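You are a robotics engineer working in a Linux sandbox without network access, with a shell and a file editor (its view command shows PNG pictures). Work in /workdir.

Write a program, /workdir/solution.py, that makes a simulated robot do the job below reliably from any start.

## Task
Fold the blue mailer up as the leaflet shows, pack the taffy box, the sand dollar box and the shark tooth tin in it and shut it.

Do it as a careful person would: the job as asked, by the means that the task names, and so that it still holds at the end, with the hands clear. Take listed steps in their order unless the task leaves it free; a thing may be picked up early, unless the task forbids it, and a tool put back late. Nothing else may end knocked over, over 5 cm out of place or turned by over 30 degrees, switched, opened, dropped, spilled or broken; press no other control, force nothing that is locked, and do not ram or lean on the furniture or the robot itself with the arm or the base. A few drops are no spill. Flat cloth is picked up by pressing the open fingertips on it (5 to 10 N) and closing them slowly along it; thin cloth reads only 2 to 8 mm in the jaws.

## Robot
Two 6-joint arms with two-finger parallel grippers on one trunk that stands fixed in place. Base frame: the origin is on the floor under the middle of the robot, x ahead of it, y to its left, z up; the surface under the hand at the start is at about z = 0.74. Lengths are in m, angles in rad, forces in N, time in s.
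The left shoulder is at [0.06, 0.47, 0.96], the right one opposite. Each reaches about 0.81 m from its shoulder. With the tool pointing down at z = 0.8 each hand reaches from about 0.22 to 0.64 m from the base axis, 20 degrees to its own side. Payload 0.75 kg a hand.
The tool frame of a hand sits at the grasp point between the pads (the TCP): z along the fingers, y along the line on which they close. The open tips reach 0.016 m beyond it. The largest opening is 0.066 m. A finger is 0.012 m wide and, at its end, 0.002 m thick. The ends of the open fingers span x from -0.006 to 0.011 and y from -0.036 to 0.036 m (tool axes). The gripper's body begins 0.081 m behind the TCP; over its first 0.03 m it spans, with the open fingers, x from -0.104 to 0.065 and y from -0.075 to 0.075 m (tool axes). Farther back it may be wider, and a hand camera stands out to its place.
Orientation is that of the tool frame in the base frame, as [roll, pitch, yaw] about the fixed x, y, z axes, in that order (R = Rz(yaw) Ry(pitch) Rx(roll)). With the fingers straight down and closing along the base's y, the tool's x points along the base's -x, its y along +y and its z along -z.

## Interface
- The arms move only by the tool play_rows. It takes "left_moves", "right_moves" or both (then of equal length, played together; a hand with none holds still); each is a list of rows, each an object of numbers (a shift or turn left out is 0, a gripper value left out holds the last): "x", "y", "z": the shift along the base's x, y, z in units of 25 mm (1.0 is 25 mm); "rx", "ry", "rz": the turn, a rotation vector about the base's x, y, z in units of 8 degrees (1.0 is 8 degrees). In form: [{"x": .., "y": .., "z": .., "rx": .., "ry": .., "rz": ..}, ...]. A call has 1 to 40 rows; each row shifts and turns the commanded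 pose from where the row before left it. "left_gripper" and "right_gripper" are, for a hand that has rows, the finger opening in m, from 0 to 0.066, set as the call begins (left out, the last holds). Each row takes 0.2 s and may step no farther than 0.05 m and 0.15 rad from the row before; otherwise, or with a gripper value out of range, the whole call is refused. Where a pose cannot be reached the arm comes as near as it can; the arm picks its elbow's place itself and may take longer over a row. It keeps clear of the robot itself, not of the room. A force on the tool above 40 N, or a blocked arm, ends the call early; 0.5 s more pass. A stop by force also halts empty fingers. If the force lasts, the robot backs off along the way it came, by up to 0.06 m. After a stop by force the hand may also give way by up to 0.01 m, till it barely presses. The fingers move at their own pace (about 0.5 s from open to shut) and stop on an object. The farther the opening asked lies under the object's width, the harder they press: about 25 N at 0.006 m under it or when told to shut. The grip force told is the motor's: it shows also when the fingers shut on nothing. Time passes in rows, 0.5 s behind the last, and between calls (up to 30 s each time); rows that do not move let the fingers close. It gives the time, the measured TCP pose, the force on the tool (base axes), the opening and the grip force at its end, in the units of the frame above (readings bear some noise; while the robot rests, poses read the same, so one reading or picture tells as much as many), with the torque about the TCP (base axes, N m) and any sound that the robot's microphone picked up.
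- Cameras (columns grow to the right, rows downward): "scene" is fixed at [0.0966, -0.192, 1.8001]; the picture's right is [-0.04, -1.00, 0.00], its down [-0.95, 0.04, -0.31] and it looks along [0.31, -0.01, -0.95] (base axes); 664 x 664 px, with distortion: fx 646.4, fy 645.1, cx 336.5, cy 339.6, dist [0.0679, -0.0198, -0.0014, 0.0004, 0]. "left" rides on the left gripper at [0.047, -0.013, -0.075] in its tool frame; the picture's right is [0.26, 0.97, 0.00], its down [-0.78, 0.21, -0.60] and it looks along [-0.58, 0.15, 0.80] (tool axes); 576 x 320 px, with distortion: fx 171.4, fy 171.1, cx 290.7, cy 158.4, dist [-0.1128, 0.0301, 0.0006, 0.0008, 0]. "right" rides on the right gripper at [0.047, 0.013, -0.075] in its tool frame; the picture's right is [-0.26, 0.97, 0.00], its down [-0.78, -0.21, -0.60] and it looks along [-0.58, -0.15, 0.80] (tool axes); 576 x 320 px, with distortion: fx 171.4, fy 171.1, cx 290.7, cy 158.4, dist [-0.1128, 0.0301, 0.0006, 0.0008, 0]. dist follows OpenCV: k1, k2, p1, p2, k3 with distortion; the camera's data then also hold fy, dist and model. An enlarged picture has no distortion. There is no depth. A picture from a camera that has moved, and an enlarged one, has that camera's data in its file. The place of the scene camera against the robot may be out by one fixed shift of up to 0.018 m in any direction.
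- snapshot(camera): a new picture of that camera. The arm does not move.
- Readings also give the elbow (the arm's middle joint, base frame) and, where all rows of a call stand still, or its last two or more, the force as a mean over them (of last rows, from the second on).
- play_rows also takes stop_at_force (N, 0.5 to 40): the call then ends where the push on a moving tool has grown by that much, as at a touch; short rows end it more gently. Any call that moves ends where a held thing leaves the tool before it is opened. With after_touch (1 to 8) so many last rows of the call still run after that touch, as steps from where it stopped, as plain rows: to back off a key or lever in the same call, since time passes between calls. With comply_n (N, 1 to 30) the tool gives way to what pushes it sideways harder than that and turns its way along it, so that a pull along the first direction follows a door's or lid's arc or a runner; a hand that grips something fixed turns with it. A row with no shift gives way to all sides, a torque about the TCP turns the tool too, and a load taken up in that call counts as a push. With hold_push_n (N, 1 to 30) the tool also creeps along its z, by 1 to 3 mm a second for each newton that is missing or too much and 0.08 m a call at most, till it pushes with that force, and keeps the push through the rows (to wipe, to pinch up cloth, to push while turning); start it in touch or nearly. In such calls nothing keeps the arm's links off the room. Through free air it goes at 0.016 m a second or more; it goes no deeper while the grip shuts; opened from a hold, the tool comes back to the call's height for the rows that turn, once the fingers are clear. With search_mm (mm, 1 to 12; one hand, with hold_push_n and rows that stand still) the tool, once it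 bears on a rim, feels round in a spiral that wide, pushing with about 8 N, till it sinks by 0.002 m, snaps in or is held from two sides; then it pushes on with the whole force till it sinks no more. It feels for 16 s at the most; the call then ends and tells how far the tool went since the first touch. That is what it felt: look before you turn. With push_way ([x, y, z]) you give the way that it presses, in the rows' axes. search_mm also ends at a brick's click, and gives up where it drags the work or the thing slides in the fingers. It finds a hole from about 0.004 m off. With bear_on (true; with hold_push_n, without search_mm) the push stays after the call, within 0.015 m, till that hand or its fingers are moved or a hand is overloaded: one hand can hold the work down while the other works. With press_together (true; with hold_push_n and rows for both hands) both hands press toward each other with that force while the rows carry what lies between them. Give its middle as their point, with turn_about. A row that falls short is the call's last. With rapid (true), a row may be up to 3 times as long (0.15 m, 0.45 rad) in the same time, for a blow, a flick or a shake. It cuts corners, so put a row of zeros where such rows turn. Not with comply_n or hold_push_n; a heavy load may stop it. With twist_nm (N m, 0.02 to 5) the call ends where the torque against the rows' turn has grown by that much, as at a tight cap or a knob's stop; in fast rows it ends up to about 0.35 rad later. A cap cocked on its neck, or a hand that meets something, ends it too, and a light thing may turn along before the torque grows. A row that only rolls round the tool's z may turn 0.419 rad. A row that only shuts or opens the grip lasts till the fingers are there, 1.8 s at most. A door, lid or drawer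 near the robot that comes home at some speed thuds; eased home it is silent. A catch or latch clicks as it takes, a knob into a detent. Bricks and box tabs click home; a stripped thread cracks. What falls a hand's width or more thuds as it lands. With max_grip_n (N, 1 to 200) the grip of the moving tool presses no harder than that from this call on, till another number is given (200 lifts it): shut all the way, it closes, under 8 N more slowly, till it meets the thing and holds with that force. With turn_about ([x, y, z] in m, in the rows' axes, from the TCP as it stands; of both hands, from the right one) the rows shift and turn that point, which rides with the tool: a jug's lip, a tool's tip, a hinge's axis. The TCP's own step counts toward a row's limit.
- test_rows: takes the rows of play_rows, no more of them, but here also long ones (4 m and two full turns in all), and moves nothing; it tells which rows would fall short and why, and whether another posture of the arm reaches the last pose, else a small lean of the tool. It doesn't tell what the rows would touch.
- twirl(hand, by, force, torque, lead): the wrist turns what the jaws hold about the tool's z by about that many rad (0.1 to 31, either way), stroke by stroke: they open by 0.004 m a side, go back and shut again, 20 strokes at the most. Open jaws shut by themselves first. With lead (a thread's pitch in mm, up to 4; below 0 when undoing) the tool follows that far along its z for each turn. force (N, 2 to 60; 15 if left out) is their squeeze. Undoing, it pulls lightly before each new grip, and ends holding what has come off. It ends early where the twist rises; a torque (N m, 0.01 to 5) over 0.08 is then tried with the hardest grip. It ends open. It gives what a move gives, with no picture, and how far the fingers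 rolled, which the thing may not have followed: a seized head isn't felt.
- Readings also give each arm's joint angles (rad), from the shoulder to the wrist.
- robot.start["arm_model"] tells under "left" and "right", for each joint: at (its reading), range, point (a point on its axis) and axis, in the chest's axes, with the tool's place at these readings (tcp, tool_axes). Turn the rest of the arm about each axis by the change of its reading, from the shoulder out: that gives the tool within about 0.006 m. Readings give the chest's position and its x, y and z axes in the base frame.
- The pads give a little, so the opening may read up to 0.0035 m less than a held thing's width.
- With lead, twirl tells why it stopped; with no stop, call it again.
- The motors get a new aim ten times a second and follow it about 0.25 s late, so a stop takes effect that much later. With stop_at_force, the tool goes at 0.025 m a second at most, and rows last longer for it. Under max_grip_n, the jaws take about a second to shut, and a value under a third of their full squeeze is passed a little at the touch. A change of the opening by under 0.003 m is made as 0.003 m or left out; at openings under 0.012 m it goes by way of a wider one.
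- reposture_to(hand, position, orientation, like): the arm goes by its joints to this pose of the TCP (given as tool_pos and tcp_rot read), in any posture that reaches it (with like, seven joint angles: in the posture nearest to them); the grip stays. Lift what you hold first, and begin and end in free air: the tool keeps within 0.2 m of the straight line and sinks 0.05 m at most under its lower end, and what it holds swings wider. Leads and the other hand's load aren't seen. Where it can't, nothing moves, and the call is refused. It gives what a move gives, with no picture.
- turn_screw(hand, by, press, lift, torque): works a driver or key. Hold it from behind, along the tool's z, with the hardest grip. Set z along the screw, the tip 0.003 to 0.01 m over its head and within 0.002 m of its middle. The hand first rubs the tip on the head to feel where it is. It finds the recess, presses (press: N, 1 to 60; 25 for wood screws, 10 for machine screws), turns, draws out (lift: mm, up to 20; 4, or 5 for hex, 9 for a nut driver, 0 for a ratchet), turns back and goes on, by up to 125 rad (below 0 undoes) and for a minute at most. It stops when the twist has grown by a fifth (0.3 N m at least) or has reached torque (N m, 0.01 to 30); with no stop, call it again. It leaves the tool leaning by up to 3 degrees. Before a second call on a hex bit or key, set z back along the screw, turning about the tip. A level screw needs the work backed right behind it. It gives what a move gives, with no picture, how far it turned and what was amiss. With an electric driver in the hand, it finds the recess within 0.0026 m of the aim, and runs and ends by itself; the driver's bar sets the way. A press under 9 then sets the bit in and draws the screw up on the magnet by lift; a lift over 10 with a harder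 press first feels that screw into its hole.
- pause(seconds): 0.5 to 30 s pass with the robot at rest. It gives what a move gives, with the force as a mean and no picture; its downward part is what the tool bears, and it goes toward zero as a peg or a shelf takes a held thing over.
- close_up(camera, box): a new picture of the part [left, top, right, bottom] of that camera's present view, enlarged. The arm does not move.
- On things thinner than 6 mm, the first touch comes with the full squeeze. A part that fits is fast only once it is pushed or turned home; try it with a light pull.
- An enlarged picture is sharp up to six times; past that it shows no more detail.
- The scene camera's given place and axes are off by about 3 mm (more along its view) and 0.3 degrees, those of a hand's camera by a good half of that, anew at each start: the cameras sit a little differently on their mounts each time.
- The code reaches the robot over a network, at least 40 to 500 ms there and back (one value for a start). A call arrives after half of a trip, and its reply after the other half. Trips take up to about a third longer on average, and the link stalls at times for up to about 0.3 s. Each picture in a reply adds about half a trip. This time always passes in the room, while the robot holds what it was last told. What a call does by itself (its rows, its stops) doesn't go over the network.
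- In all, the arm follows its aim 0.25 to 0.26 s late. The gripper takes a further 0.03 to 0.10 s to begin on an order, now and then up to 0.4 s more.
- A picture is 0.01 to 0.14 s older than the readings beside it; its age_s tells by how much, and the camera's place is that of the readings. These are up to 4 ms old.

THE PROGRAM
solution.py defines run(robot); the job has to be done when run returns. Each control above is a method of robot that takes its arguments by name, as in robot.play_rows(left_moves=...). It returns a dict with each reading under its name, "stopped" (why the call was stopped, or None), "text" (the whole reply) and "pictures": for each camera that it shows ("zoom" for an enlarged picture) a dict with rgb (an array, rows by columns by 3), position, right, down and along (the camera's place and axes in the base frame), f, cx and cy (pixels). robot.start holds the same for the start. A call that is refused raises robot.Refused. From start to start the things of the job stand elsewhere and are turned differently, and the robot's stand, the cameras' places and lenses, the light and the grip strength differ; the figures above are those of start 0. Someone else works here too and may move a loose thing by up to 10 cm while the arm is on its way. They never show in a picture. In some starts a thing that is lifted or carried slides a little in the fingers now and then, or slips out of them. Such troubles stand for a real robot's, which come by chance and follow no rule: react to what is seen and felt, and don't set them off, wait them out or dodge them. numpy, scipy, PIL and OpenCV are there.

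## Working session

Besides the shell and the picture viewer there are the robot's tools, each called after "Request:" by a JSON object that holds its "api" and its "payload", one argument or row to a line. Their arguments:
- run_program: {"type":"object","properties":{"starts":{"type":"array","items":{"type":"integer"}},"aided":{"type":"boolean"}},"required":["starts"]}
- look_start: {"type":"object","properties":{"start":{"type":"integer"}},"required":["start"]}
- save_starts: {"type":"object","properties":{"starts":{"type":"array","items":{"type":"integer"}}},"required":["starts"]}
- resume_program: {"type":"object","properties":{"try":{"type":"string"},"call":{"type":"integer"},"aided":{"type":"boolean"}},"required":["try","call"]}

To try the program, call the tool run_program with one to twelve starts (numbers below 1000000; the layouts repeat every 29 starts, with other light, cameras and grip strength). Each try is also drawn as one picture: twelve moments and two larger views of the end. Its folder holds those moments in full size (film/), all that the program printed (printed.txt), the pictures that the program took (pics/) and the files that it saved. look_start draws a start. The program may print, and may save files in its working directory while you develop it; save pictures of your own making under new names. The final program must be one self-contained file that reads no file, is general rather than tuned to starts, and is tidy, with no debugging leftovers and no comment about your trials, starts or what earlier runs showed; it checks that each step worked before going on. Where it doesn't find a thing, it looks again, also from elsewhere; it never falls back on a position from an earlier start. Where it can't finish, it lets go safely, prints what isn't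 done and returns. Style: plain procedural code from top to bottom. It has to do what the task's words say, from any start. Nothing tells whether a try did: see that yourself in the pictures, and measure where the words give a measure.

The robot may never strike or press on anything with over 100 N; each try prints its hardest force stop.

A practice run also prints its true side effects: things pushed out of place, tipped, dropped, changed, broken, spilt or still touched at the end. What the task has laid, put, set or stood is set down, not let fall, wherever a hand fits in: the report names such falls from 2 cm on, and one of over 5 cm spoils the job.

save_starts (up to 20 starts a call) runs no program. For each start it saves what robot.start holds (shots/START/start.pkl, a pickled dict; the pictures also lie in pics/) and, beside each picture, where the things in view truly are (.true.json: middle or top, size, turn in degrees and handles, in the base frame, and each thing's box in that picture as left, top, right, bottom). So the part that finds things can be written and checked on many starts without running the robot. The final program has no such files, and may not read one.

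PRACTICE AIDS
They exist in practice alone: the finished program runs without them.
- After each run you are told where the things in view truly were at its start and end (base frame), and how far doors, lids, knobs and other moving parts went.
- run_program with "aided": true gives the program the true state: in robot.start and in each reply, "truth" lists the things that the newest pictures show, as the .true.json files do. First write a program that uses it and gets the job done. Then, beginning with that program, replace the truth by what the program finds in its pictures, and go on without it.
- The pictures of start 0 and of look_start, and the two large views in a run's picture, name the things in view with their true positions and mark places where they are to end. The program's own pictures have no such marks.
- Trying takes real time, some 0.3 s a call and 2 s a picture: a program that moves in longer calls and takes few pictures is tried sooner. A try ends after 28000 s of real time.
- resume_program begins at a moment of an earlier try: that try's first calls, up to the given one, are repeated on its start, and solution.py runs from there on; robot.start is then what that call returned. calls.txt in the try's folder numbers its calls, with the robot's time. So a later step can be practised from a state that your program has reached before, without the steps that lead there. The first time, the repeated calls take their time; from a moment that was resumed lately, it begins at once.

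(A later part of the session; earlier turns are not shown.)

```bash
cd /workdir && cat core.py dev.py tail.py
```

```text
import cv2
import numpy as np
from scipy.ndimage import map_coordinates
from scipy.spatial import ConvexHull
from scipy.spatial.transform import Rotation

S = {}
SIDE = {"left": 1, "right": -1}
OTHER = {"left": "right", "right": "left"}
TABLE = 0.74
OPEN = 0.066
UP = np.array([0, 0, 1.0])
DOWN = np.diag([-1.0, 1.0, -1.0])
UPPER, BEND = np.hypot(0.0596, 0.3), np.arctan2(0.0596, 0.3)
LINKS = np.array([[0, 0, 0], [0.0596, 0, 0.3], [0, 0, 0.2], [0, 0, 0.1], [0, 0, 0.105], [0, 0, 0.095]])
STIFFNESS = np.array([90.0, 265, 227, 40, 80, 30])
NO_PUSH = np.zeros(3)


class Upset(Exception):
    """A step has gone wrong and may be tried again."""


class GiveUp(Exception):
    """A step can't be done."""


def rot(v):
    return cv2.Rodrigues(np.array(v, float))[0]


def rotvec(R):
    return Rotation.from_matrix(R).as_rotvec()


def about(axis, degrees):
    return rot(np.eye(3)["xyz".index(axis)] * np.radians(degrees))


def unit(v):
    return np.array(v, float) / np.linalg.norm(v)


def aim(z, x):
    """Tool axes with the fingers along z and the camera's side toward x."""
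    z = unit(z)
    x = unit(np.array(x, float) - z * np.dot(x, z))
    return np.array([x, np.cross(z, x), z]).T


def shoulder(hand):
    return np.array([0.06, 0.47 * SIDE[hand], 0.96])


def links(hand, q):
    """Places of the joints and of the TCP, and the tool's axes."""
    points, R = [shoulder(hand)], np.eye(3)
    for axis, angle, link in zip((2, 1, 1, 2, 1, 2), q, LINKS):
        R = R @ rot(np.eye(3)[axis] * angle)
        points.append(points[-1] + R @ link)
    return np.array(points), R


def forward(hand, q):
    points, R = links(hand, q)
    return points[-1], R


def inverse(hand, p, R, near=None):
    wrist = p - 0.2 * R[:, 2] - shoulder(hand)
    d = min(np.linalg.norm(wrist), UPPER + 0.2999)
    q1 = np.arctan2(wrist[1], wrist[0])
    lean = np.arctan2(np.hypot(wrist[0], wrist[1]), wrist[2])
    q2 = lean - np.arccos((UPPER ** 2 + d * d - 0.09) / (2 * UPPER * d)) - BEND
    q3 = lean + np.arccos((0.09 + d * d - UPPER ** 2) / (0.6 * d)) - q2
    M = (rot([0, 0, q1]) @ rot([0, q2 + q3, 0])).T @ R
    q = np.array([q1, q2, q3, np.arctan2(M[1, 2], M[0, 2]), np.arccos(np.clip(M[2, 2], -1, 1)),
                  np.arctan2(M[2, 1], -M[2, 0])])
    if near is None:
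        return q
    both = [q, q + [0, 0, 0, np.pi, -2 * q[4], np.pi]]
    for c in both:
        c[[3, 5]] = near[[3, 5]] + (c[[3, 5]] - near[[3, 5]] + np.pi) % (2 * np.pi) - np.pi
    return min(both, key=lambda c: np.abs(c - near).sum())


def true_pose(hand, q, error=None):
    """Where the tool truly is at these joint readings; error: joint offsets, base shift and turn."""
    e = S["error"][hand] if error is None else error
    p, R = forward(hand, q + e[:6])
    Q = rot(e[9:12])
    return shoulder(hand) + e[6:9] + Q @ (p - shoulder(hand)), Q @ R


def joints_for(hand, p, R, near=None):
    e = S["error"][hand]
    Q = rot(e[9:12]).T
    return inverse(hand, shoulder(hand) + Q @ (p - shoulder(hand) - e[6:9]), Q @ R, near) - e[:6]


def read_pose(hand):
    reply = S["reply"]
    return np.array(reply[hand + "_tool_pos"]), Rotation.from_euler("xyz", reply[hand + "_tcp_rot"]).as_matrix()


def read_joints(hand):
    q = np.array(S["reply"][hand + "_joint angles"])[[0, 1, 3, 4, 5, 6]]
    q[[0, 3, 5]] *= -SIDE[hand]
    return inverse(hand, *read_pose(hand), near=q)


def where(hand):
    return true_pose(hand, read_joints(hand))


def lag(hand, q, way):
    """How far the joints rest from their command: sag, and friction against the way they last moved."""
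    points = links(hand, q)[0]
    reach = np.linalg.norm(points[4, :2] - points[0, :2])
    load = 0.45 + 1.45 * reach
    sag = np.array([0, 0.94 * load, 0.38, 0, 0, 0])
    friction = np.array([0.10, 0.70 * load, 0.42, 0.18, 0.22, 0.16])
    return np.radians(sag - friction * way)


def give(hand, q, push):
    """How far the soft joints have to be commanded beyond q for the fingertips to push with that force."""
    points, R = links(hand, q)
    across = [-np.sin(q[0]), np.cos(q[0]), 0]
    forearm = unit(points[4] - points[3])
    axes = np.array([[0, 0, 1], across, across, forearm, R @ [np.sin(q[5]), np.cos(q[5]), 0], R[:, 2]])
    return np.cross(axes, points[-1] + 0.016 * R[:, 2] - points[:-1]) @ push / STIFFNESS


def between(a, b, t):
    """A way point is a place, axes and, if given, the force that the fingertips exert there."""
    a, b = (*a, NO_PUSH), (*b, NO_PUSH)
    return a[0] + t * (b[0] - a[0]), rot(t * rotvec(b[1] @ a[1].T)) @ a[1], a[2] + t * (b[2] - a[2])


def rows_for(paths, step, turn):
    """Rows that take the hands' true poses through their way points, and the state after each row."""
    rows = {hand: [] for hand in paths}
    states = {hand: [] for hand in paths}
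    now = {hand: S["arm"][hand] for hand in paths}
    for i in range(max(len(path) for path in paths.values())):
        ends = {hand: (now[hand]["goal"], path[min(i, len(path) - 1)]) for hand, path in paths.items()}
        n = max(max(np.linalg.norm(b[0] - a[0]) / step, np.linalg.norm(rotvec(b[1] @ a[1].T)) / turn)
                for a, b in ends.values())
        n = max(1, int(np.ceil(n - 1e-6)))
        for k in range(1, n + 1):
            for hand, (a, b) in ends.items():
                old, goal = now[hand], between(a, b, k / n)
                q = joints_for(hand, *goal[:2], near=old["q"])
                q = q + give(hand, q, goal[2])
                ahead = q - old["trail"]
                way = np.clip(old["way"] + 0.75 * ahead / np.radians(0.12), -1, 1)
                command = forward(hand, q - lag(hand, q, way))
                shift, spin = command[0] - old["command"][0], rotvec(command[1] @ old["command"][1].T)
                over = max(1, np.linalg.norm(shift) / 0.0495, np.linalg.norm(spin) / 0.148)
                shift, spin = shift / over, spin / over
                command = (old["command"][0] + shift, rot(spin) @ old["command"][1])
                now[hand] = {"goal": goal, "q": q, "trail": q - 0.25 * ahead, "way": way, "command": command}
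                states[hand].append(now[hand])
                values = np.r_[shift / 0.025, np.degrees(spin) / 8]
                rows[hand].append(dict(zip(("x", "y", "z", "rx", "ry", "rz"), map(float, values))))
    return rows, states


def order(control, **args):
    S["reply"] = getattr(S["robot"], control)(**args)
    S["heard"] += [line for line in S["reply"]["text"].splitlines() if line.startswith("heard")]
    return S["reply"]


def move(paths, step=0.03, turn=0.11, grip=None, **options):
    """Play way points (true poses in the base frame)."""
    rows, states = rows_for(paths, step, turn)
    count = len(next(iter(rows.values())))
    for first in range(0, count, 40):
        args = {hand + "_moves": rows[hand][first:first + 40] for hand in paths}
        args.update({hand + "_gripper": float(width) for hand, width in (grip or {}).items()})
        reply = order("play_rows", **args, **options)
        if reply["stopped"] or any("out of reach" in key for key in reply):
            for hand in SIDE if reply["stopped"] else paths:
                rest_here(hand, read_pose(hand))
                S["adrift"].add(hand)
            if reply["stopped"]:
                raise Upset(reply["stopped"])
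            return
        for hand in paths:
            state = states[hand][first:first + 40][-1]
            S["arm"][hand] = dict(state, trail=state["q"])


def rest_here(hand, command):
    q = read_joints(hand)
    S["arm"][hand] = {"goal": where(hand), "q": q, "trail": q, "way": np.zeros(6), "command": command}


def trim(*hands):
    """In free air: let the next move start from where the joints have come to rest."""
    for hand in hands:
        S["arm"][hand] = dict(S["arm"][hand], trail=read_joints(hand))


def swing(hand, p, R):
    """Go by the joints, which also makes the commanded pose known."""
    q = joints_for(hand, p, R)
    p, R = forward(hand, q)
    like = q * [-SIDE[hand], 1, 1, -SIDE[hand], 1, -SIDE[hand]]
    order("reposture_to", hand=hand, position=p.tolist(), like=np.insert(like, 2, 0).tolist(),
          orientation=Rotation.from_matrix(R).as_euler("xyz").tolist())
    rest_here(hand, read_pose(hand) if S["reply"]["stopped"] else (p, R))
    S["adrift"].discard(hand)
import pickle, os, glob, time
np.set_printoptions(precision=4,suppress=True,linewidth=200)
ASSIST=False; UNTIL=None
class Done(Exception): pass
def log(*a):
    with open('log.txt','a') as f: print(*a,file=f)
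class Counted:
    def __init__(s,r,n=0): s.r=r; s.n=n; s.start=r.start; s.Refused=r.Refused; s.last=None; s.T={x['name']:dict(x,n=n) for x in r.start.get('truth',[])}
    def __getattr__(s,k):
        f=getattr(s.r,k)
        def g(**kw):
            s.n+=1; r=f(**kw); s.last=r; s.T.update({x['name']:dict(x,n=s.n) for x in r.get('truth',[])})
            if r.get('stopped'): log('  STOP call',s.n,r['stopped'][:110])
            for line in r.get('text','').split('\n'):
                if any(w in line.lower() for w in ('sound','click','heard','thud','microph')): log('  TEXT',s.n,line[:140])
            for q in r:
                if 'out of reach' in q: log('  SHORT call',s.n,q[:5],r[q])
            return r
        return g
def ckpt(name):
    if 'DRY' in globals(): return
    wait(.5); S['stage']=S.get('stage',0)+1
    d={k:v for k,v in S.items() if k not in('robot','scene','views')}; d['n']=S['robot'].n; d['T']=S['robot'].T; d['scene']=slim(S['scene']); d['views']=[slim(v) for v in S.get('views',[])]
    r=S['reply']; pickle.dump(d,open('ck_%d_%.1f_%.3f.pkl'%(d['n'],r['clock'],r['left_tool_pos'][0]),'wb')); log('CKPT',name,d['n'],'t=%.0f'%r['clock'])
    if UNTIL and UNTIL in name: raise Done
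def resume(robot):
    """begin, or pick up the checkpoint that matches robot.start"""
    r=robot.start
    if r.get('clock',0)<1: begin(Counted(robot)); S['skip']=0; return
    fs=sorted(glob.glob('/workdir/runs/*/ck_*_%.1f_%.3f.pkl'%(r['clock'],r['left_tool_pos'][0])))
    if not fs:
        fs=[f for f in sorted(glob.glob('/workdir/runs/*/ck_*_*_%.3f.pkl'%r['left_tool_pos'][0])) if abs(float(f.split('_')[-2])-r['clock'])<3]
    d=pickle.load(open(fs[-1],'rb')); S.update(d); S['robot']=Counted(robot,d['n']); S['robot'].T=d['T']; S['reply']=r; S['skip']=d['stage']
    S['views']=[coloured(as_view(v['name'],v)|({'q':v['q']} if 'q' in v else {})) for v in d['views']]; log('RESUMED',fs[-1])
def skip():
    S['skip']-=1; return S['skip']>=0
def tdict(r): return {x['name']:x for x in r.get('truth',[])}
UV={'':(0,0),' right inner wall':(181.3,0),' left inner wall':(-181.3,0),' right wall top':(149.8,0),' left wall top':(-149.8,0),' right outer wall':(117.4,0),' left outer wall':(-117.4,0),' left front ear':(-107.3,-79.1),' right front ear':(107.3,-79.1),' left back ear':(-107.3,79.1),' right back ear':(107.3,79.1)}
def flat_truth(T):
    m=T['blue mailer']
    k=[n for n in UV if 'blue mailer'+n in T and T['blue mailer'+n].get('n')==m.get('n') and T['blue mailer'+n]['centre'][2]<.7445 and abs(T['blue mailer'+n].get('now',0))<3]
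    if len(k)<4: return np.array([*m['centre'][:2],.74]),about('z',m['yaw'])
    A=np.array([UV[n] for n in k])/1000@[1,1j]; B=np.array([T['blue mailer'+n]['centre'][:2] for n in k])@[1,1j]
    a=np.angle(((B-B.mean())*np.conj(A-A.mean())).sum()); c=B.mean()-A.mean()*np.exp(1j*a)
    return np.array([c.real,c.imag,.74]),about('z',np.degrees(a))
SHORT={'front wall':'F','back wall':'B','lid':'Lid','tuck flap':'Tuck'}; MINE={'front':'F','back':'B','lid':'Lid','tuck':'Tuck'}
for s_,n_ in (('l','left'),('r','right')):
    for a_,b_ in (('front ear','FE'),('back ear','BE'),('outer wall','O'),('wall top','T'),('inner wall','I'),('lid wing','W')): SHORT[n_+' '+a_]=s_+b_; MINE[n_+' '+a_.replace('lid ','')]=s_+b_
def tangles(T=None):
    return {SHORT[n[12:]]:t['now'] for n,t in (S['robot'].T if T is None else T).items() if 'now' in t and n[12:] in SHORT}
def boxoff():
    T=S['robot'].T
    if 'blue mailer' not in T: return np.zeros(3)
    c,M=flat_truth(T); return np.r_[local(c-S.get('gauge',0))[:2],(yaw_of(M)-yaw_of(S['box'][1])+180)%360-180]
def offby(): return 'box(%.0f %.0f y%.0f)'%tuple(boxoff())
def changes():
    A=tangles(); old=S.get('shown',{}); d={k:v for k,v in A.items() if abs(v-old.get(k,0))>2.5}; S['shown']={**old,**d}
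    return ' '.join('%s=%.0f'%kv for kv in sorted(d.items()))
def show(tag,h,tip=(3,0,15)):
    tip=np.array(tip)/1000; p,R=where(h); g,Rg=S['arm'][h]['goal'][:2]; r=S['reply']; m=S['robot'].T.get('blue mailer',{})
    log('  ',tag,h[0],'tip',local(p+R@tip).round().astype(int),'d',(local(p+R@tip)-local(g+Rg@tip)).round().astype(int),'F',(S['box'][1].T@r[h+'_contact_force']).round().astype(int),'w%.0f'%(r[h+'_grip_width']*1e3),offby(),'t%s'%m['tilt'] if m.get('tilt') else '',changes())
def slim(v): return {k:x for k,x in v.items() if not (isinstance(x,np.ndarray) and x.shape==v['rgb'].shape[:2])}
def keep(name,views,**more):
    S['k']=S.get('k',0)+1
    pickle.dump(dict(views=[slim(v) for v in views],box=S.get('box'),angles=dict(S['angles']),error=dict(S['error']),truth=dict(S['robot'].T),gauge=S.get('gauge',0),n=S['robot'].n,**more),open('v%02d_%s.pkl'%(S['k'],name),'wb'))
def report(box,misfits,changed,loose):
    names=changed+[n for n in loose if n not in changed]
    A=tangles(); d=boxoff(); moved=local(box[0])[:2]
    err={n:S['angles'].get(n,0)-A[MINE[n]] for n in S['angles'] if MINE[n] in A}
    bad=bool(A) and (np.hypot(*d[:2])>6 or abs(d[2])>3 or any(abs(err.get(n,0))>15 for n in changed))
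    log('  LOOK %d'%S['k'],'FAIL'*bad,'err(%.1f %.1f y%.1f)'%tuple(d),'moved %.0f'%np.hypot(*moved),'mis',np.round(misfits,3),' '.join('%s=%.0f(%+.0f)'%(MINE[n],S['angles'][n],err.get(n,np.nan)) for n in names if n in changed or abs(err.get(n,0))>6))
    if bad and ASSIST:
        c,M=flat_truth(S['robot'].T); S['box']=c-S['gauge'],M; S['angles'].update({n:A[MINE[n]] for n in S['angles'] if MINE[n] in A})
def itemoff(name):
    t=S['robot'].T.get(name); f=S['items'].get(name)
    if not t or not f: return 'no truth' if f else 'NOT FOUND'
    p=180 if name==TAFFY else 90
    return 'err %s y%.0f'%(((np.array(t['centre'])-S['gauge']-f[0])[:2]*1e3).round(),0 if name==TIN else (t['yaw']-f[1]+p/2)%p-p/2)
def truthof(name):
    t=S['robot'].T.get(name)
    if not t: return ''
    c,M=flat_truth(S['robot'].T); return 'at %s yaw %.0f tilt %s'%((M.T@(np.array(t['centre'])-c)*1e3).round(),(t.get('yaw',0)-yaw_of(M)+45)%90-45,t.get('tilt'))


_run=run
def run(robot):
    try: _run(robot)
    except Done: return
    if 'DRY' not in globals(): S['robot'].pause(seconds=30); look(); log('END',tangles().get('Lid'),tangles().get('Tuck'))
```

```bash
cd /workdir && cat see.py find.py act.py start.py
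```

```text
def mount(hand):
    """Nominal place and axes of a hand's camera in its tool frame."""
    s = SIDE[hand]
    axes = np.array([[0.2560 * s, 0.9667, 0], [-0.7762, 0.2055 * s, -0.5960], [-0.5761, 0.1528 * s, 0.8030]]).T
    return np.array([0.047, -0.0128 * s, -0.0758]), Rotation.from_matrix(axes).as_matrix()


def ramp(values, low, high):
    return np.clip((values - low) / (high - low), 0, 1)


def as_view(name, picture):
    """A picture with its camera's data and its maps of blue against the warm tone of the wood."""
    view = dict(picture, name=name, axes=np.array([picture["right"], picture["down"], picture["along"]]).T)
    red, _, blue = np.moveaxis(picture["rgb"].astype(np.float32), 2, 0)
    view["contrast"], view["tone"] = blue - red, (blue - red) / (blue + red + 30)
    view["card"] = ramp(view["tone"], 0.14, 0.24) - ramp(view["tone"], -0.06, -0.14)
    if name in SIDE:
        place, axes = mount(name)
        R = Rotation.from_matrix(view["axes"] @ axes.T).as_matrix()
        view["q"] = inverse(name, view["position"] - R @ place, R, near=S["arm"][name]["q"])
    return view


def hand_view(hand):
    return as_view(hand, S["robot"].snapshot(camera=hand)["pictures"][hand])


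def scene_view(centre, width):
    """An enlarged picture of the scene camera, about that wide at that place."""
    scene = S["scene"]
    size = np.array(scene["rgb"].shape[1::-1])
    half = min(size.min() / 2 - 1, width / 2 * scene["f"] / np.linalg.norm(centre - scene["position"]))
    middle = np.clip(project(scene, centre), half, size - half)
    box = [int(k) for k in np.r_[middle - half, middle + half]]
    return as_view("scene", S["robot"].close_up(camera="scene", box=box)["pictures"]["zoom"])


def corrected(view, error=None):
    """The view with its camera where the calibration puts it."""
    name = view["name"]
    e = S["error"][name] if error is None else error
    if name == "scene":
        return dict(view, position=view["position"] + e[:3], axes=rot(e[3:]) @ view["axes"])
    p, R = true_pose(name, view["q"], e)
    place, axes = mount(name)
    return dict(view, position=p + R @ (place + e[12:15]), axes=R @ rot(e[15:]) @ axes)


def project(view, points):
    d = (points - view["position"]) @ view["axes"]
    z = np.maximum(d[..., 2], 0.35 * np.hypot(d[..., 0], d[..., 1]) + 1e-6)
    x, y = d[..., 0] / z, d[..., 1] / z
    k1, k2, p1, p2 = view.get("dist", np.zeros(4))[:4]
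    r2 = x * x + y * y
    k = 1 + k1 * r2 + k2 * r2 * r2
    x, y = x * k + 2 * p1 * x * y + p2 * (r2 + 2 * x * x), y * k + p1 * (r2 + 2 * y * y) + 2 * p2 * x * y
    return np.stack([view["f"] * x + view["cx"], view.get("fy", view["f"]) * y + view["cy"]], -1)


def lookup(image, pixels):
    return map_coordinates(image, [pixels[..., 1], pixels[..., 0]], order=1)


def grid(*ranges):
    return np.stack(np.meshgrid(*ranges, indexing="ij"), -1).reshape(-1, len(ranges))


def around(middle, reach, step):
    return middle + step * np.arange(-round(reach / step), round(reach / step) + 1)


def best_place(views, marks, places, yaws):
    """Score, place and yaw at which a thing's marks (a map's name, points on the thing, weights) are all seen best."""
    best = (-np.inf,)
    places = np.c_[places, np.full(len(places), TABLE)]
    for yaw in yaws:
        spots = [(key, places[:, None] + points @ about("z", yaw).T, weights) for key, points, weights in marks]
        seen = np.array([np.min([(lookup(view[key], project(view, points)) * weights).mean(1)
                                 for key, points, weights in spots], 0) for view in views])
        score = (seen * np.abs(seen)).sum(0)
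        top = (score > score.max() - 0.01) & (np.abs(places - places[score.argmax()]).max(1) < 0.03)
        best = max(best, (score.max(), places[top].mean(0), yaw), key=lambda found: found[0])
    return best


def square(centre, reach, step):
    return grid(around(centre[0], reach, step), around(centre[1], reach, step))


def draw_blank():
    """The mailer's panels: the panel each hangs on, the way out from its crease, that crease, its outline (mm)."""
    both = lambda half: half + [(-u, v) for u, v in half]
    panels = {"floor": (None, (0, 1), 0, both([(88.3, -51.5), (88.3, 51.5)])),
              "front": ("floor", (0, -1), 51.5, both([(84.8, -109.5), (84.8, -51.5)])),
              "back": ("floor", (0, 1), 51.5, both([(84.8, 51.5), (84.8, 109.5)])),
              "lid": ("back", (0, 1), 109.5, both([(77, 109.5), (77, 209.1)])),
              "tuck": ("lid", (0, 1), 209.1, both([(72.3, 209.1), (72.3, 239), (70.5, 246.5), (65.7, 254),
                                                   (58, 258.8), (50, 260.3)]))}
    ear = np.array([(84.8, 54.7), (128, 54.7), (131.8, 58.8), (131.8, 91.2), (107, 105.8), (84.8, 107.3)])
    wing = [(77, 112), (92.5, 116.5), (101.5, 123), (109, 131), (119.5, 145), (125.6, 154.5), (125.6, 185), (77, 202.8)]
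    for side in SIDE:
        for name, parent, outline in (
                ("front ear", "front", ear * (1, -1)), ("back ear", "back", ear), ("wing", "lid", wing),
                ("outer wall", "floor", [(88.3, -53), (88.3, 53), (146.3, 53), (146.3, -53)]),
                ("wall top", side + " outer wall", [(146.3, -49.3), (146.3, 49.3), (153.1, 49), (153.1, -49)]),
                ("inner wall", side + " wall top", [(153.1, -49), (153.1, 49), (208.8, 45.5), (208.8, -45.5)])):
            panels[side + " " + name] = (parent, (-SIDE[side], 0), outline[0][0], np.array(outline) * (-SIDE[side], 1))
    return {name: (parent, np.array([*out, 0.0]), crease / 1000, ConvexHull(np.array(outline) / 1000))
            for name, (parent, out, crease, outline) in panels.items()}


PANELS = draw_blank()


def within(hull, points):
    return (points[:, :2] @ hull.equations[:, :2].T + hull.equations[:, 2]).max(1) <= 0


def sample_blank():
    """Points along the panels' edges (panel, point, way out, is a crease) and over their faces (panel, point)."""
    edges, faces = [], []
    spots = grid(around(0, 0.21, 0.01), around(0.075, 0.19, 0.01), [0])
    for k, (_, _, _, hull) in enumerate(PANELS.values()):
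        faces += [(k, spot) for spot in spots[within(hull, spots)]]
        for (a, b), line in zip(hull.points[hull.simplices], hull.equations):
            count = int(np.linalg.norm(b - a) / 0.006)
            edges += [(k, np.r_[a + (b - a) * (i + 0.5) / count, 0], np.r_[line[:2], 0]) for i in range(count)]
    panel, point, out = map(np.array, zip(*edges))
    crease = np.any([within(hull, point + 0.0005 * out) for *_, hull in PANELS.values()], 0)
    return (panel, point, out, crease), tuple(map(np.array, zip(*faces)))


EDGES, FACES = sample_blank()


def panel_poses(box, angles):
    """Axes and origin of every panel's middle plane."""
    poses = {None: (box[1], box[0] + 0.0015 * UP)}
    for name, (parent, out, crease, _) in PANELS.items():
        R, origin = poses[parent]
        Q = R @ rot(np.radians(angles.get(name, 0)) * np.array([out[1], -out[0], 0]))
        poses[name] = Q, origin + (R - Q) @ out * crease
    return tuple(map(np.array, zip(*list(poses.values())[1:])))


def turned(poses, panel, vectors):
    return np.einsum("nij,nj->ni", poses[0][panel], vectors)


def placed(poses, panel, points):
    return turned(poses, panel, points) + poses[1][panel]


def covered(poses, eye, rays, without=()):
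    """Which rays from the eye meet the mailer."""
    hit = np.zeros(len(rays), bool)
    for R, origin, (name, (*_, hull)) in zip(*poses, PANELS.items()):
        if name not in without:
            start, way = (eye - origin) @ R, rays @ R
            far = -start[2] / (way[:, 2] + 1e-12)
            hit |= (far > 0) & within(hull, start + far[:, None] * way)
    return hit


def match_outline(view, poses, reach):
    """Pair the model's outline against the table with the edges seen within reach (m) of it."""
    panel, point, out, crease = EDGES
    spot, outward, normal = placed(poses, panel, point), turned(poses, panel, out), poses[0][panel][:, :, 2]
    ray = spot - view["position"]
    aside = np.cross(np.cross(outward, normal), ray)
    aside *= (np.sign((aside * outward).sum(1)) / (np.linalg.norm(aside, axis=1) + 1e-12))[:, None]
    skin = 0.0015 * np.where(crease[:, None], aside, -np.sign((ray * normal).sum(1))[:, None] * normal)
    free = ~covered(poses, view["position"], ray + 0.004 * aside)
    panel, spot, aside, along = panel[free], (spot + skin)[free], aside[free], np.cross(outward, normal)[free]
    pixel = project(view, spot)
    across = (project(view, spot + 0.001 * along) - pixel)[:, ::-1] * (1, -1)
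    across /= np.linalg.norm(across, axis=1, keepdims=True) + 1e-12
    per_mm = ((project(view, spot + 0.001 * aside) - pixel) * across).sum(1)
    across, per_mm = across * np.sign(per_mm)[:, None], np.abs(per_mm) + 1e-3
    steps = around(0, 4 + min(45, np.max(per_mm, initial=0) * reach * 1000 + 1), 0.5)
    line = pixel[:, None] + steps[:, None] * across[:, None]
    contrast, card = lookup(view["contrast"], line), lookup(view["card"], line)
    drop = contrast[:, 4:-8] - contrast[:, 8:-4]
    near = np.abs(steps[6:-6]) <= per_mm[:, None] * reach * 1000 + 0.5
    good = (card[:, :-12] > 0.5) & (card[:, 12:] < -0.5) & near & (drop > 10)
    good[:, 1:-1] &= (drop[:, 1:-1] >= drop[:, :-2]) & (drop[:, 1:-1] > drop[:, 2:])
    good[:, [0, -1]] = False
    seen = good.any(1)
    k = (drop * good).argmax(1)[seen]
    a, b, c = (drop[seen, k + i] for i in (-1, 0, 1))
    offset = steps[6:-6][k] + 0.25 * (a - c) / (a - 2 * b + c)
    panel, across = panel[seen], across[seen]
    point = np.einsum("nji,nj->ni", poses[0][panel], spot[seen] - poses[1][panel])
    return panel, point, pixel[seen] + offset[:, None] * across, across / (0.5 * per_mm[seen, None] + 0.4)


def settle(model, spread, reaches):
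    """Adjust a model (numbers -> views and panel poses) till its outline lies on the edges seen."""
    def misses(x):
        views, poses = model(x * spread)
        return np.concatenate([((project(view, placed(poses, panel, point)) - pixel) * scale).sum(1)
                               for view, (panel, point, pixel, scale) in zip(views, matches)])

    x = np.zeros(len(spread))
    for reach in reaches:
        views, poses = model(x * spread)
        matches = [match_outline(view, poses, reach) for view in views]
        miss = misses(x)
        slope = np.array([misses(x + d) - miss for d in 0.01 * np.eye(len(x))]) * 100
        weighted = 0.25 * slope / (1 + (miss / (reach * 300)) ** 2)
        step = -np.linalg.solve(weighted @ slope.T + np.eye(len(x)), weighted @ miss + x)
        x = x + step
    return x * spread, np.abs(miss + step @ slope), matches


def shifted(box, x):
    return box[0] + (x[0], x[1], 0), about("z", x[2]) @ box[1]


def yaw_of(R):
    return np.degrees(np.arctan2(R[1, 0], R[0, 0]))


def search_mailer(views, centre, reach, yaws):
    """The pose near centre at which the mailer, folded as it is, lies on most blue."""
    points = placed(panel_poses((np.zeros(3), np.eye(3)), S["angles"]), *FACES)[::3]
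    for step, turn in ((0.025, 15), (0.008, 4)):
        _, centre, yaw = best_place(views, [("card", points, 1)], square(centre, reach, step), yaws)
        reach, yaws = step, around(yaw, 12, 4)
    return centre, about("z", yaw)


def calibrate(views, reaches):
    """Find the arms' and the cameras' errors, and the blank's pose, from views of the flat blank."""
    arm = np.r_[np.radians([0.5, 0.7, 0.7, 3, 3, 3]), [0.001] * 3, [0.0035] * 3, [0.002] * 3, [0.0035] * 3]
    spread = np.r_[arm, arm, [0.01] * 3, [0.005] * 3, 0.05, 0.05, 20]
    errors = lambda x: {"left": x[:18], "right": x[18:36], "scene": x[36:42]}
    model = lambda x: ([corrected(view, errors(x)[view["name"]]) for view in views],
                       panel_poses(shifted(S["box"], x[42:]), {}))
    x, miss, matches = settle(model, spread, reaches)
    S["error"], S["box"] = errors(x), shifted(S["box"], x[42:])
    return miss, matches


def scan_hinge(views, name, expected):
    """The hinge's angle at which its flap accounts best for the blue that the other panels leave over."""
    flap = [name]
    for other, (parent, *_) in PANELS.items():
        flap += [other] * (parent in flap)
    panel, point = (part[np.isin(np.array(list(PANELS))[FACES[0]], flap)] for part in FACES)

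    def score(angle):
        poses = panel_poses(S["box"], dict(S["angles"], **{name: angle}))
        spots, normals = placed(poses, panel, point), poses[0][panel][:, :, 2]
        total = -len(spots) * abs(angle - expected) / 600 - 3 * (spots[:, 2] < TABLE - 0.008).sum()
        for view in views:
            rays = spots - view["position"]
            facing = np.abs((rays * normals).sum(1)) / np.linalg.norm(rays, axis=1)
            total += (lookup(view["card"], project(view, spots)) * facing)[~covered(poses, view["position"], rays, flap)].sum()
        return total

    return max(expected + 6 * np.arange(round((-36 - expected) / 6), round((126 - expected) / 6)), key=score)


def fit_mailer(views, box, angles, changed, loose):
    """Fit the mailer's pose and hinges to the views; returns the share of it that then lies on wood."""
    S["box"], S["angles"] = box, dict(angles)
    for name in changed * min(2, len(changed)):
        S["angles"][name] = scan_hinge(views, name, angles[name])
    free = list(dict.fromkeys(changed + loose))
    bent = lambda x: dict(S["angles"], **{name: S["angles"].get(name, 0) + d for name, d in zip(free, x[3:])})
    x, _, _ = settle(lambda x: (views, panel_poses(shifted(box, x), bent(x))), np.r_[0.015, 0.015, 8, [8] * len(free)],
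                     (0.02, 0.015, 0.01, 0.006, 0.004, 0.003, 0.003))
    S["box"], S["angles"] = shifted(box, x), bent(x)
    spots = placed(panel_poses(S["box"], S["angles"]), *FACES)
    card = np.concatenate([lookup(view["card"], project(view, spots)) for view in views])
    return (1 + (card < -0.5).sum()) / (1 + (np.abs(card) > 0.5).sum())


def loose_hinges():
    """The creased hinges that nothing holds in place yet."""
    standing = [side for side in SIDE if S["angles"].get(side + " inner wall", 0) > 70]
    held = [side + part for side in standing for part in (" front ear", " back ear", " outer wall", " wall top", " inner wall")]
    return [name for name in S["angles"] if name not in held + ["front", "back"] * bool(standing)]


def look(expected=None):
    """Measure the mailer's pose and its hinges; those that are expected to have changed are sought widely."""
    wait(0.5)
    pictures = [hand_view(hand) for hand in SIDE] + [scene_view(S["box"][0] + S["box"][1] @ (0, 0.05, 0.05), 0.55)]
    keep('look', pictures, expected=expected)  #dev
    views, loose = [corrected(view) for view in pictures], loose_hinges()
    box, angles, changed = S["box"], dict(S["angles"], **(expected or {})), list(expected or {})
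    misfit = fit_mailer(views, box, angles, changed, loose)
    fits = [misfit]  #dev
    if misfit > 0.05:
        nearby = S["box"], S["angles"]
        S["angles"] = angles
        moved = search_mailer(views, box[0], 0.15, around(yaw_of(box[1]), 60, 15))
        if fit_mailer(views, moved, angles, changed, loose) > 0.6 * misfit:
            S["box"], S["angles"] = nearby
        fits.append(S["box"] is not nearby[0])  #dev
    report(box, fits, changed, loose)  #dev
    return pictures


TAFFY, SAND, TIN = "taffy box", "sand dollar box", "shark tooth tin"
ITEMS = {TAFFY: np.array([0.110, 0.045]), SAND: np.array([0.052, 0.052]), TIN: np.array([0.053, 0.053])}
THICK = 0.016
REGION = grid(around(0.47, 0.32, 0.008), around(0, 0.6, 0.008))


def coloured(view):
    """The corrected view with maps of the items' colours, which are judged against that of the wood."""
    view = corrected(view)
    colour = np.log(cv2.GaussianBlur(view["rgb"], (0, 0), 0.7).astype(np.float32) + 5)
    pixels = project(view, np.c_[REGION, np.full(len(REGION), TABLE)])
    pixels = pixels[lookup(view["tone"], pixels) < -0.13].astype(int)
    wood = np.median(colour[pixels[:, 1], pixels[:, 0]], 0) if len(pixels) > 20 else np.log([185, 155, 110])
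    red, light, blue = np.moveaxis(colour - wood, 2, 0)
    red, blue = red - light, blue - light
    view["yellow"] = ramp(0.3 * np.minimum(light, 0) - blue, 0.08, 0.2) * ramp(red, -0.16, -0.1)
    view["pink"] = ramp(blue, 0.2, 0.32) * ramp(red, -0.1, -0.03) * ramp(light, -0.9, -0.6)
    view["cream"] = ramp(light, 0.1, 0.25) * ramp(blue, 0.06, 0.14)
    view["slate"] = ramp(blue, 0.15, 0.28) * ramp(red, -0.08, -0.16) * ramp(light, 0.3, 0.1)
    view["solid"] = np.maximum(view["yellow"], ramp(blue, 0.1, 0.3))
    view["wood"] = (1 - view["yellow"]) * ramp(blue, 0.2, 0.12) * ramp(red, -0.12, -0.07)
    return view


def ring(radius, height, corners=False):
    angles = np.radians(np.arange(0, 360, 15))
    points = np.c_[np.cos(angles), np.sin(angles)]
    if corners:
        points /= np.abs(points).max(1, keepdims=True)
    return np.c_[points * radius, np.full(len(points), height)]


def item_marks(name, base=0):
    """The marks of an item's top."""
    marks = [({TAFFY: "pink", SAND: "cream", TIN: "yellow"}[name], ring(0.014, base + THICK), 1)]
    return marks + [("slate", ring(0.0255, base + THICK), 1.3)] * (name == SAND)


def find_item(name, views, places):
    """Place and yaw of an item that lies on the table at one of these places, or None."""
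    half, corners = ITEMS[name] / 2, name != TIN
    for _ in range(3):
        marks = item_marks(name) + [("wood", ring(np.linalg.norm(half) + 0.01, THICK / 2), 1.1)]
        score, place, _ = best_place(views, marks, places, [0])
        if score < 0.3:
            return None
        places = places[np.linalg.norm(places - place[:2], axis=1) > 0.04]
        yaws = {TAFFY: range(0, 180, 10), SAND: range(0, 90, 10), TIN: [0]}[name]
        for reach, step, margin in ((half[0] - 0.01, 0.004, 0.005), (0.004, 0.001, 0.002)):
            points = np.concatenate([ring(half + side * margin, height, corners)
                                     for side in (-1, 1) for height in (0, THICK)])
            marks = [("pink" if name == TAFFY else "solid", points, np.repeat([2, -2], len(points) // 2))]
            score, place, yaw = best_place(views, marks, square(place, reach, step), yaws)
            yaws = around(yaw, 8 * corners, 2)
        if score > 0.1:
            return place, yaw
    return None


SHUT_TIP = (3, 0, 15)
WORK = np.array([0.385, 0, TABLE])


def at(point, R, tip=SHUT_TIP, push=(0, 0, 0)):
    """Way point with the tool's point tip at a point of the mailer's frame (both mm); R and push in its axes."""
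    centre, M = S["box"]
    return centre + M @ (np.array(point, float) - R @ tip) / 1000, M @ R, M @ np.array(push, float)


def local(p):
    return S["box"][1].T @ (p - S["box"][0]) * 1000


def tip_at(hand, tip=SHUT_TIP):
    p, R = where(hand)
    return local(p + R @ tip / 1000)


def heading(azimuth, elevation):
    a, e = np.radians([azimuth, elevation])
    return np.array([np.cos(a) * np.cos(e), np.sin(a) * np.cos(e), -np.sin(e)])


def chisel(azimuth, elevation, side):
    """Fingers one behind the other; the camera is on their left (side 1) or right (side -1)."""
    return aim(heading(azimuth, elevation), side * heading(azimuth + 90, 0))


def rear_tip(side, width):
    return 3, -side * (500 * width + 0.5), 15


def glide(goals, grip=None):
    """Go through free air, by the joints, without sinking under the straight line."""
    for hand in S["adrift"] & set(goals):
        swing(hand, *raised(where(hand), 0.03))
    paths = {}
    spans = {hand: (S["arm"][hand]["q"], joints_for(hand, *goal[:2])) for hand, goal in goals.items()}
    n = 2 + int(max(np.abs(b - a).max() for a, b in spans.values()) / 0.11)
    for hand, (a, b) in spans.items():
        poses = [true_pose(hand, a + (b - a) * t) for t in np.linspace(0, 1, n + 1)]
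        line = np.linspace(poses[0][0][2], poses[-1][0][2], n + 1)
        paths[hand] = [(p + UP * max(0, z - p[2]), R) for (p, R), z in zip(poses, line)][1:]
    return move(paths, step=0.045, turn=0.14, grip=grip)


def raised(pose, height):
    return pose[0] + UP * height, pose[1]


def rise(hand, height=0.07, back=0.0):
    p, R = where(hand)
    if len(S["arm"][hand]["goal"]) > 2 and np.any(S["arm"][hand]["goal"][2]):
        move({hand: [(p + UP * 0.002, R)]})
    trim(hand)
    move({hand: [(p + UP * height - R[:, 2] * back, R)]})


def glance(expected=None):
    """Make sure that the mailer still lies about where it was last seen."""
    centre, M = S["box"]
    look(expected)
    if np.linalg.norm(S["box"][0] - centre) > 0.015 or abs(yaw_of(S["box"][1] @ M.T)) > 6:
        raise Upset("the mailer has moved")


def hold(hand, point, R, height=0.08):
    """Press on the mailer with the shut fingers."""
    glide({hand: raised(at(point, R), height)}, grip={hand: 0})
    glance()
    move({hand: [raised(at(point, R), 0.008)]})
    trim(hand)
    move({hand: [at(point, R, push=-force * UP) for force in (0, 2.5, 7, 12, 17)]}, step=0.004)
    show('hold', hand)  #dev


def arc(hinge, out, radius, degrees):
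    a = np.radians(degrees)
    return np.array([*hinge, 1.5]) + radius * (np.cos(a) * np.array([*out, 0]) + np.sin(a) * UP)


def wait(seconds):
    order("pause", seconds=seconds)


def on_flap(hinge, out, degrees, radius, R, tip=SHUT_TIP, force=0, inward=0, gap=1.5):
    """Way point with the fingertip pushing on the outer face of a flap that stands at that angle."""
    a, o = np.radians(degrees), np.array([*out, 0.0])
    along, across = np.cos(a) * o + np.sin(a) * UP, np.cos(a) * UP - np.sin(a) * o
    return at(arc(hinge, out, radius, degrees) - gap * across, R, tip, force * across - inward * along)


def jaws(hand, width, force=200):
    return order("play_rows", **{hand + "_moves": [{}], hand + "_gripper": width}, max_grip_n=force)[hand + "_grip_width"]


def begin(robot):
    S.update(robot=robot, reply=robot.start, arm={}, adrift=set(SIDE), heard=[], angles={}, items={}, held=None,
             error={"left": np.zeros(18), "right": np.zeros(18), "scene": np.zeros(6)})
    S["scene"] = as_view("scene", robot.start["pictures"]["scene"])
    for hand in SIDE:
        rest_here(hand, read_pose(hand))


def lookout(hand, lean=30):
    """High over the hand's own side of the table, with its camera turned toward the middle."""
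    s = SIDE[hand]
    R = aim(heading(-90 * s, 90 - lean), (0, s, 0))
    return np.array([0.39, 0.36 * s, 1.16]) + 0.2 * R[:, 2], R


def withdraw(lean=30):
    glide({hand: lookout(hand, lean) for hand in SIDE}, grip={hand: OPEN for hand in SIDE})


def survey(leans=(-14, 10, 30)):
    views = []
    for lean in leans:
        withdraw(lean)
        wait(0.5)
        views += [hand_view(hand) for hand in SIDE]
    return views + [scene_view(np.array([0.44, 0, TABLE]), 1.1)]


def close_views(hand):
    """Views of the flat blank from poses of the hand that are spread widely."""
    s, random, views = SIDE[hand], np.random.default_rng(1), []
    middle = np.clip(S["box"][0] + S["box"][1] @ (0, 0.04, 0), (0.36, -0.06, 0), (0.4, 0.06, 1))
    while len(views) < 9:
        p = middle + random.uniform((-0.08, 0.04 * s - 0.1, 0.06), (0.08, 0.04 * s + 0.1, 0.13))
        lean = np.radians(random.uniform(0, 40)) * heading(random.uniform(0, 360), 0)
        R = rot(lean) @ about("z", -s * random.uniform(-15, 85)) @ DOWN
        q = inverse(hand, p, R)
        if q[2] > 0.3 and 0.45 < q[4] < 2 and abs(q[3]) < 1.4 and abs(q[5]) < 2.3 and 0.28 < p[0] - 0.2 * R[0, 2] < 0.5:
            glide({hand: (p, R)})
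            wait(0.5)
            views.append(hand_view(hand))
    glide({hand: lookout(hand)})
    return views


def find_blank():
    """Find the blank and calibrate the arms and the cameras on it."""
    for _ in range(3):
        views = survey()
        S["box"] = search_mailer([corrected(view) for view in views], (0.38, 0), 0.25, range(-180, 180, 15))
        if len(calibrate(views, (0.03, 0.025, 0.02, 0.012, 0.008, 0.005))[0]) < 300:
            continue
        for hand in SIDE:
            rest_here(hand, S["arm"][hand]["command"])
            views += close_views(hand)
        keep('cal', views)  #dev
        miss, matches = calibrate(views, (0.03, 0.025, 0.02, 0.015, 0.012, 0.008, 0.005, 0.003, 0.003))
        for hand in SIDE:
            rest_here(hand, S["arm"][hand]["command"])
        S['gauge'] = flat_truth(S['robot'].T)[0] - S['box'][0] if S['robot'].T else 0  #dev
        log('cal', offby(), np.median(miss).round(2), (miss > 1.5).mean().round(3), sorted(len(m[0]) for m in matches)[:5])  #dev
        if np.median(miss) < 0.55 and sum(len(match[0]) < 30 for match in matches) <= 3:
            return views[:7]
    raise GiveUp("finding the blank")
```

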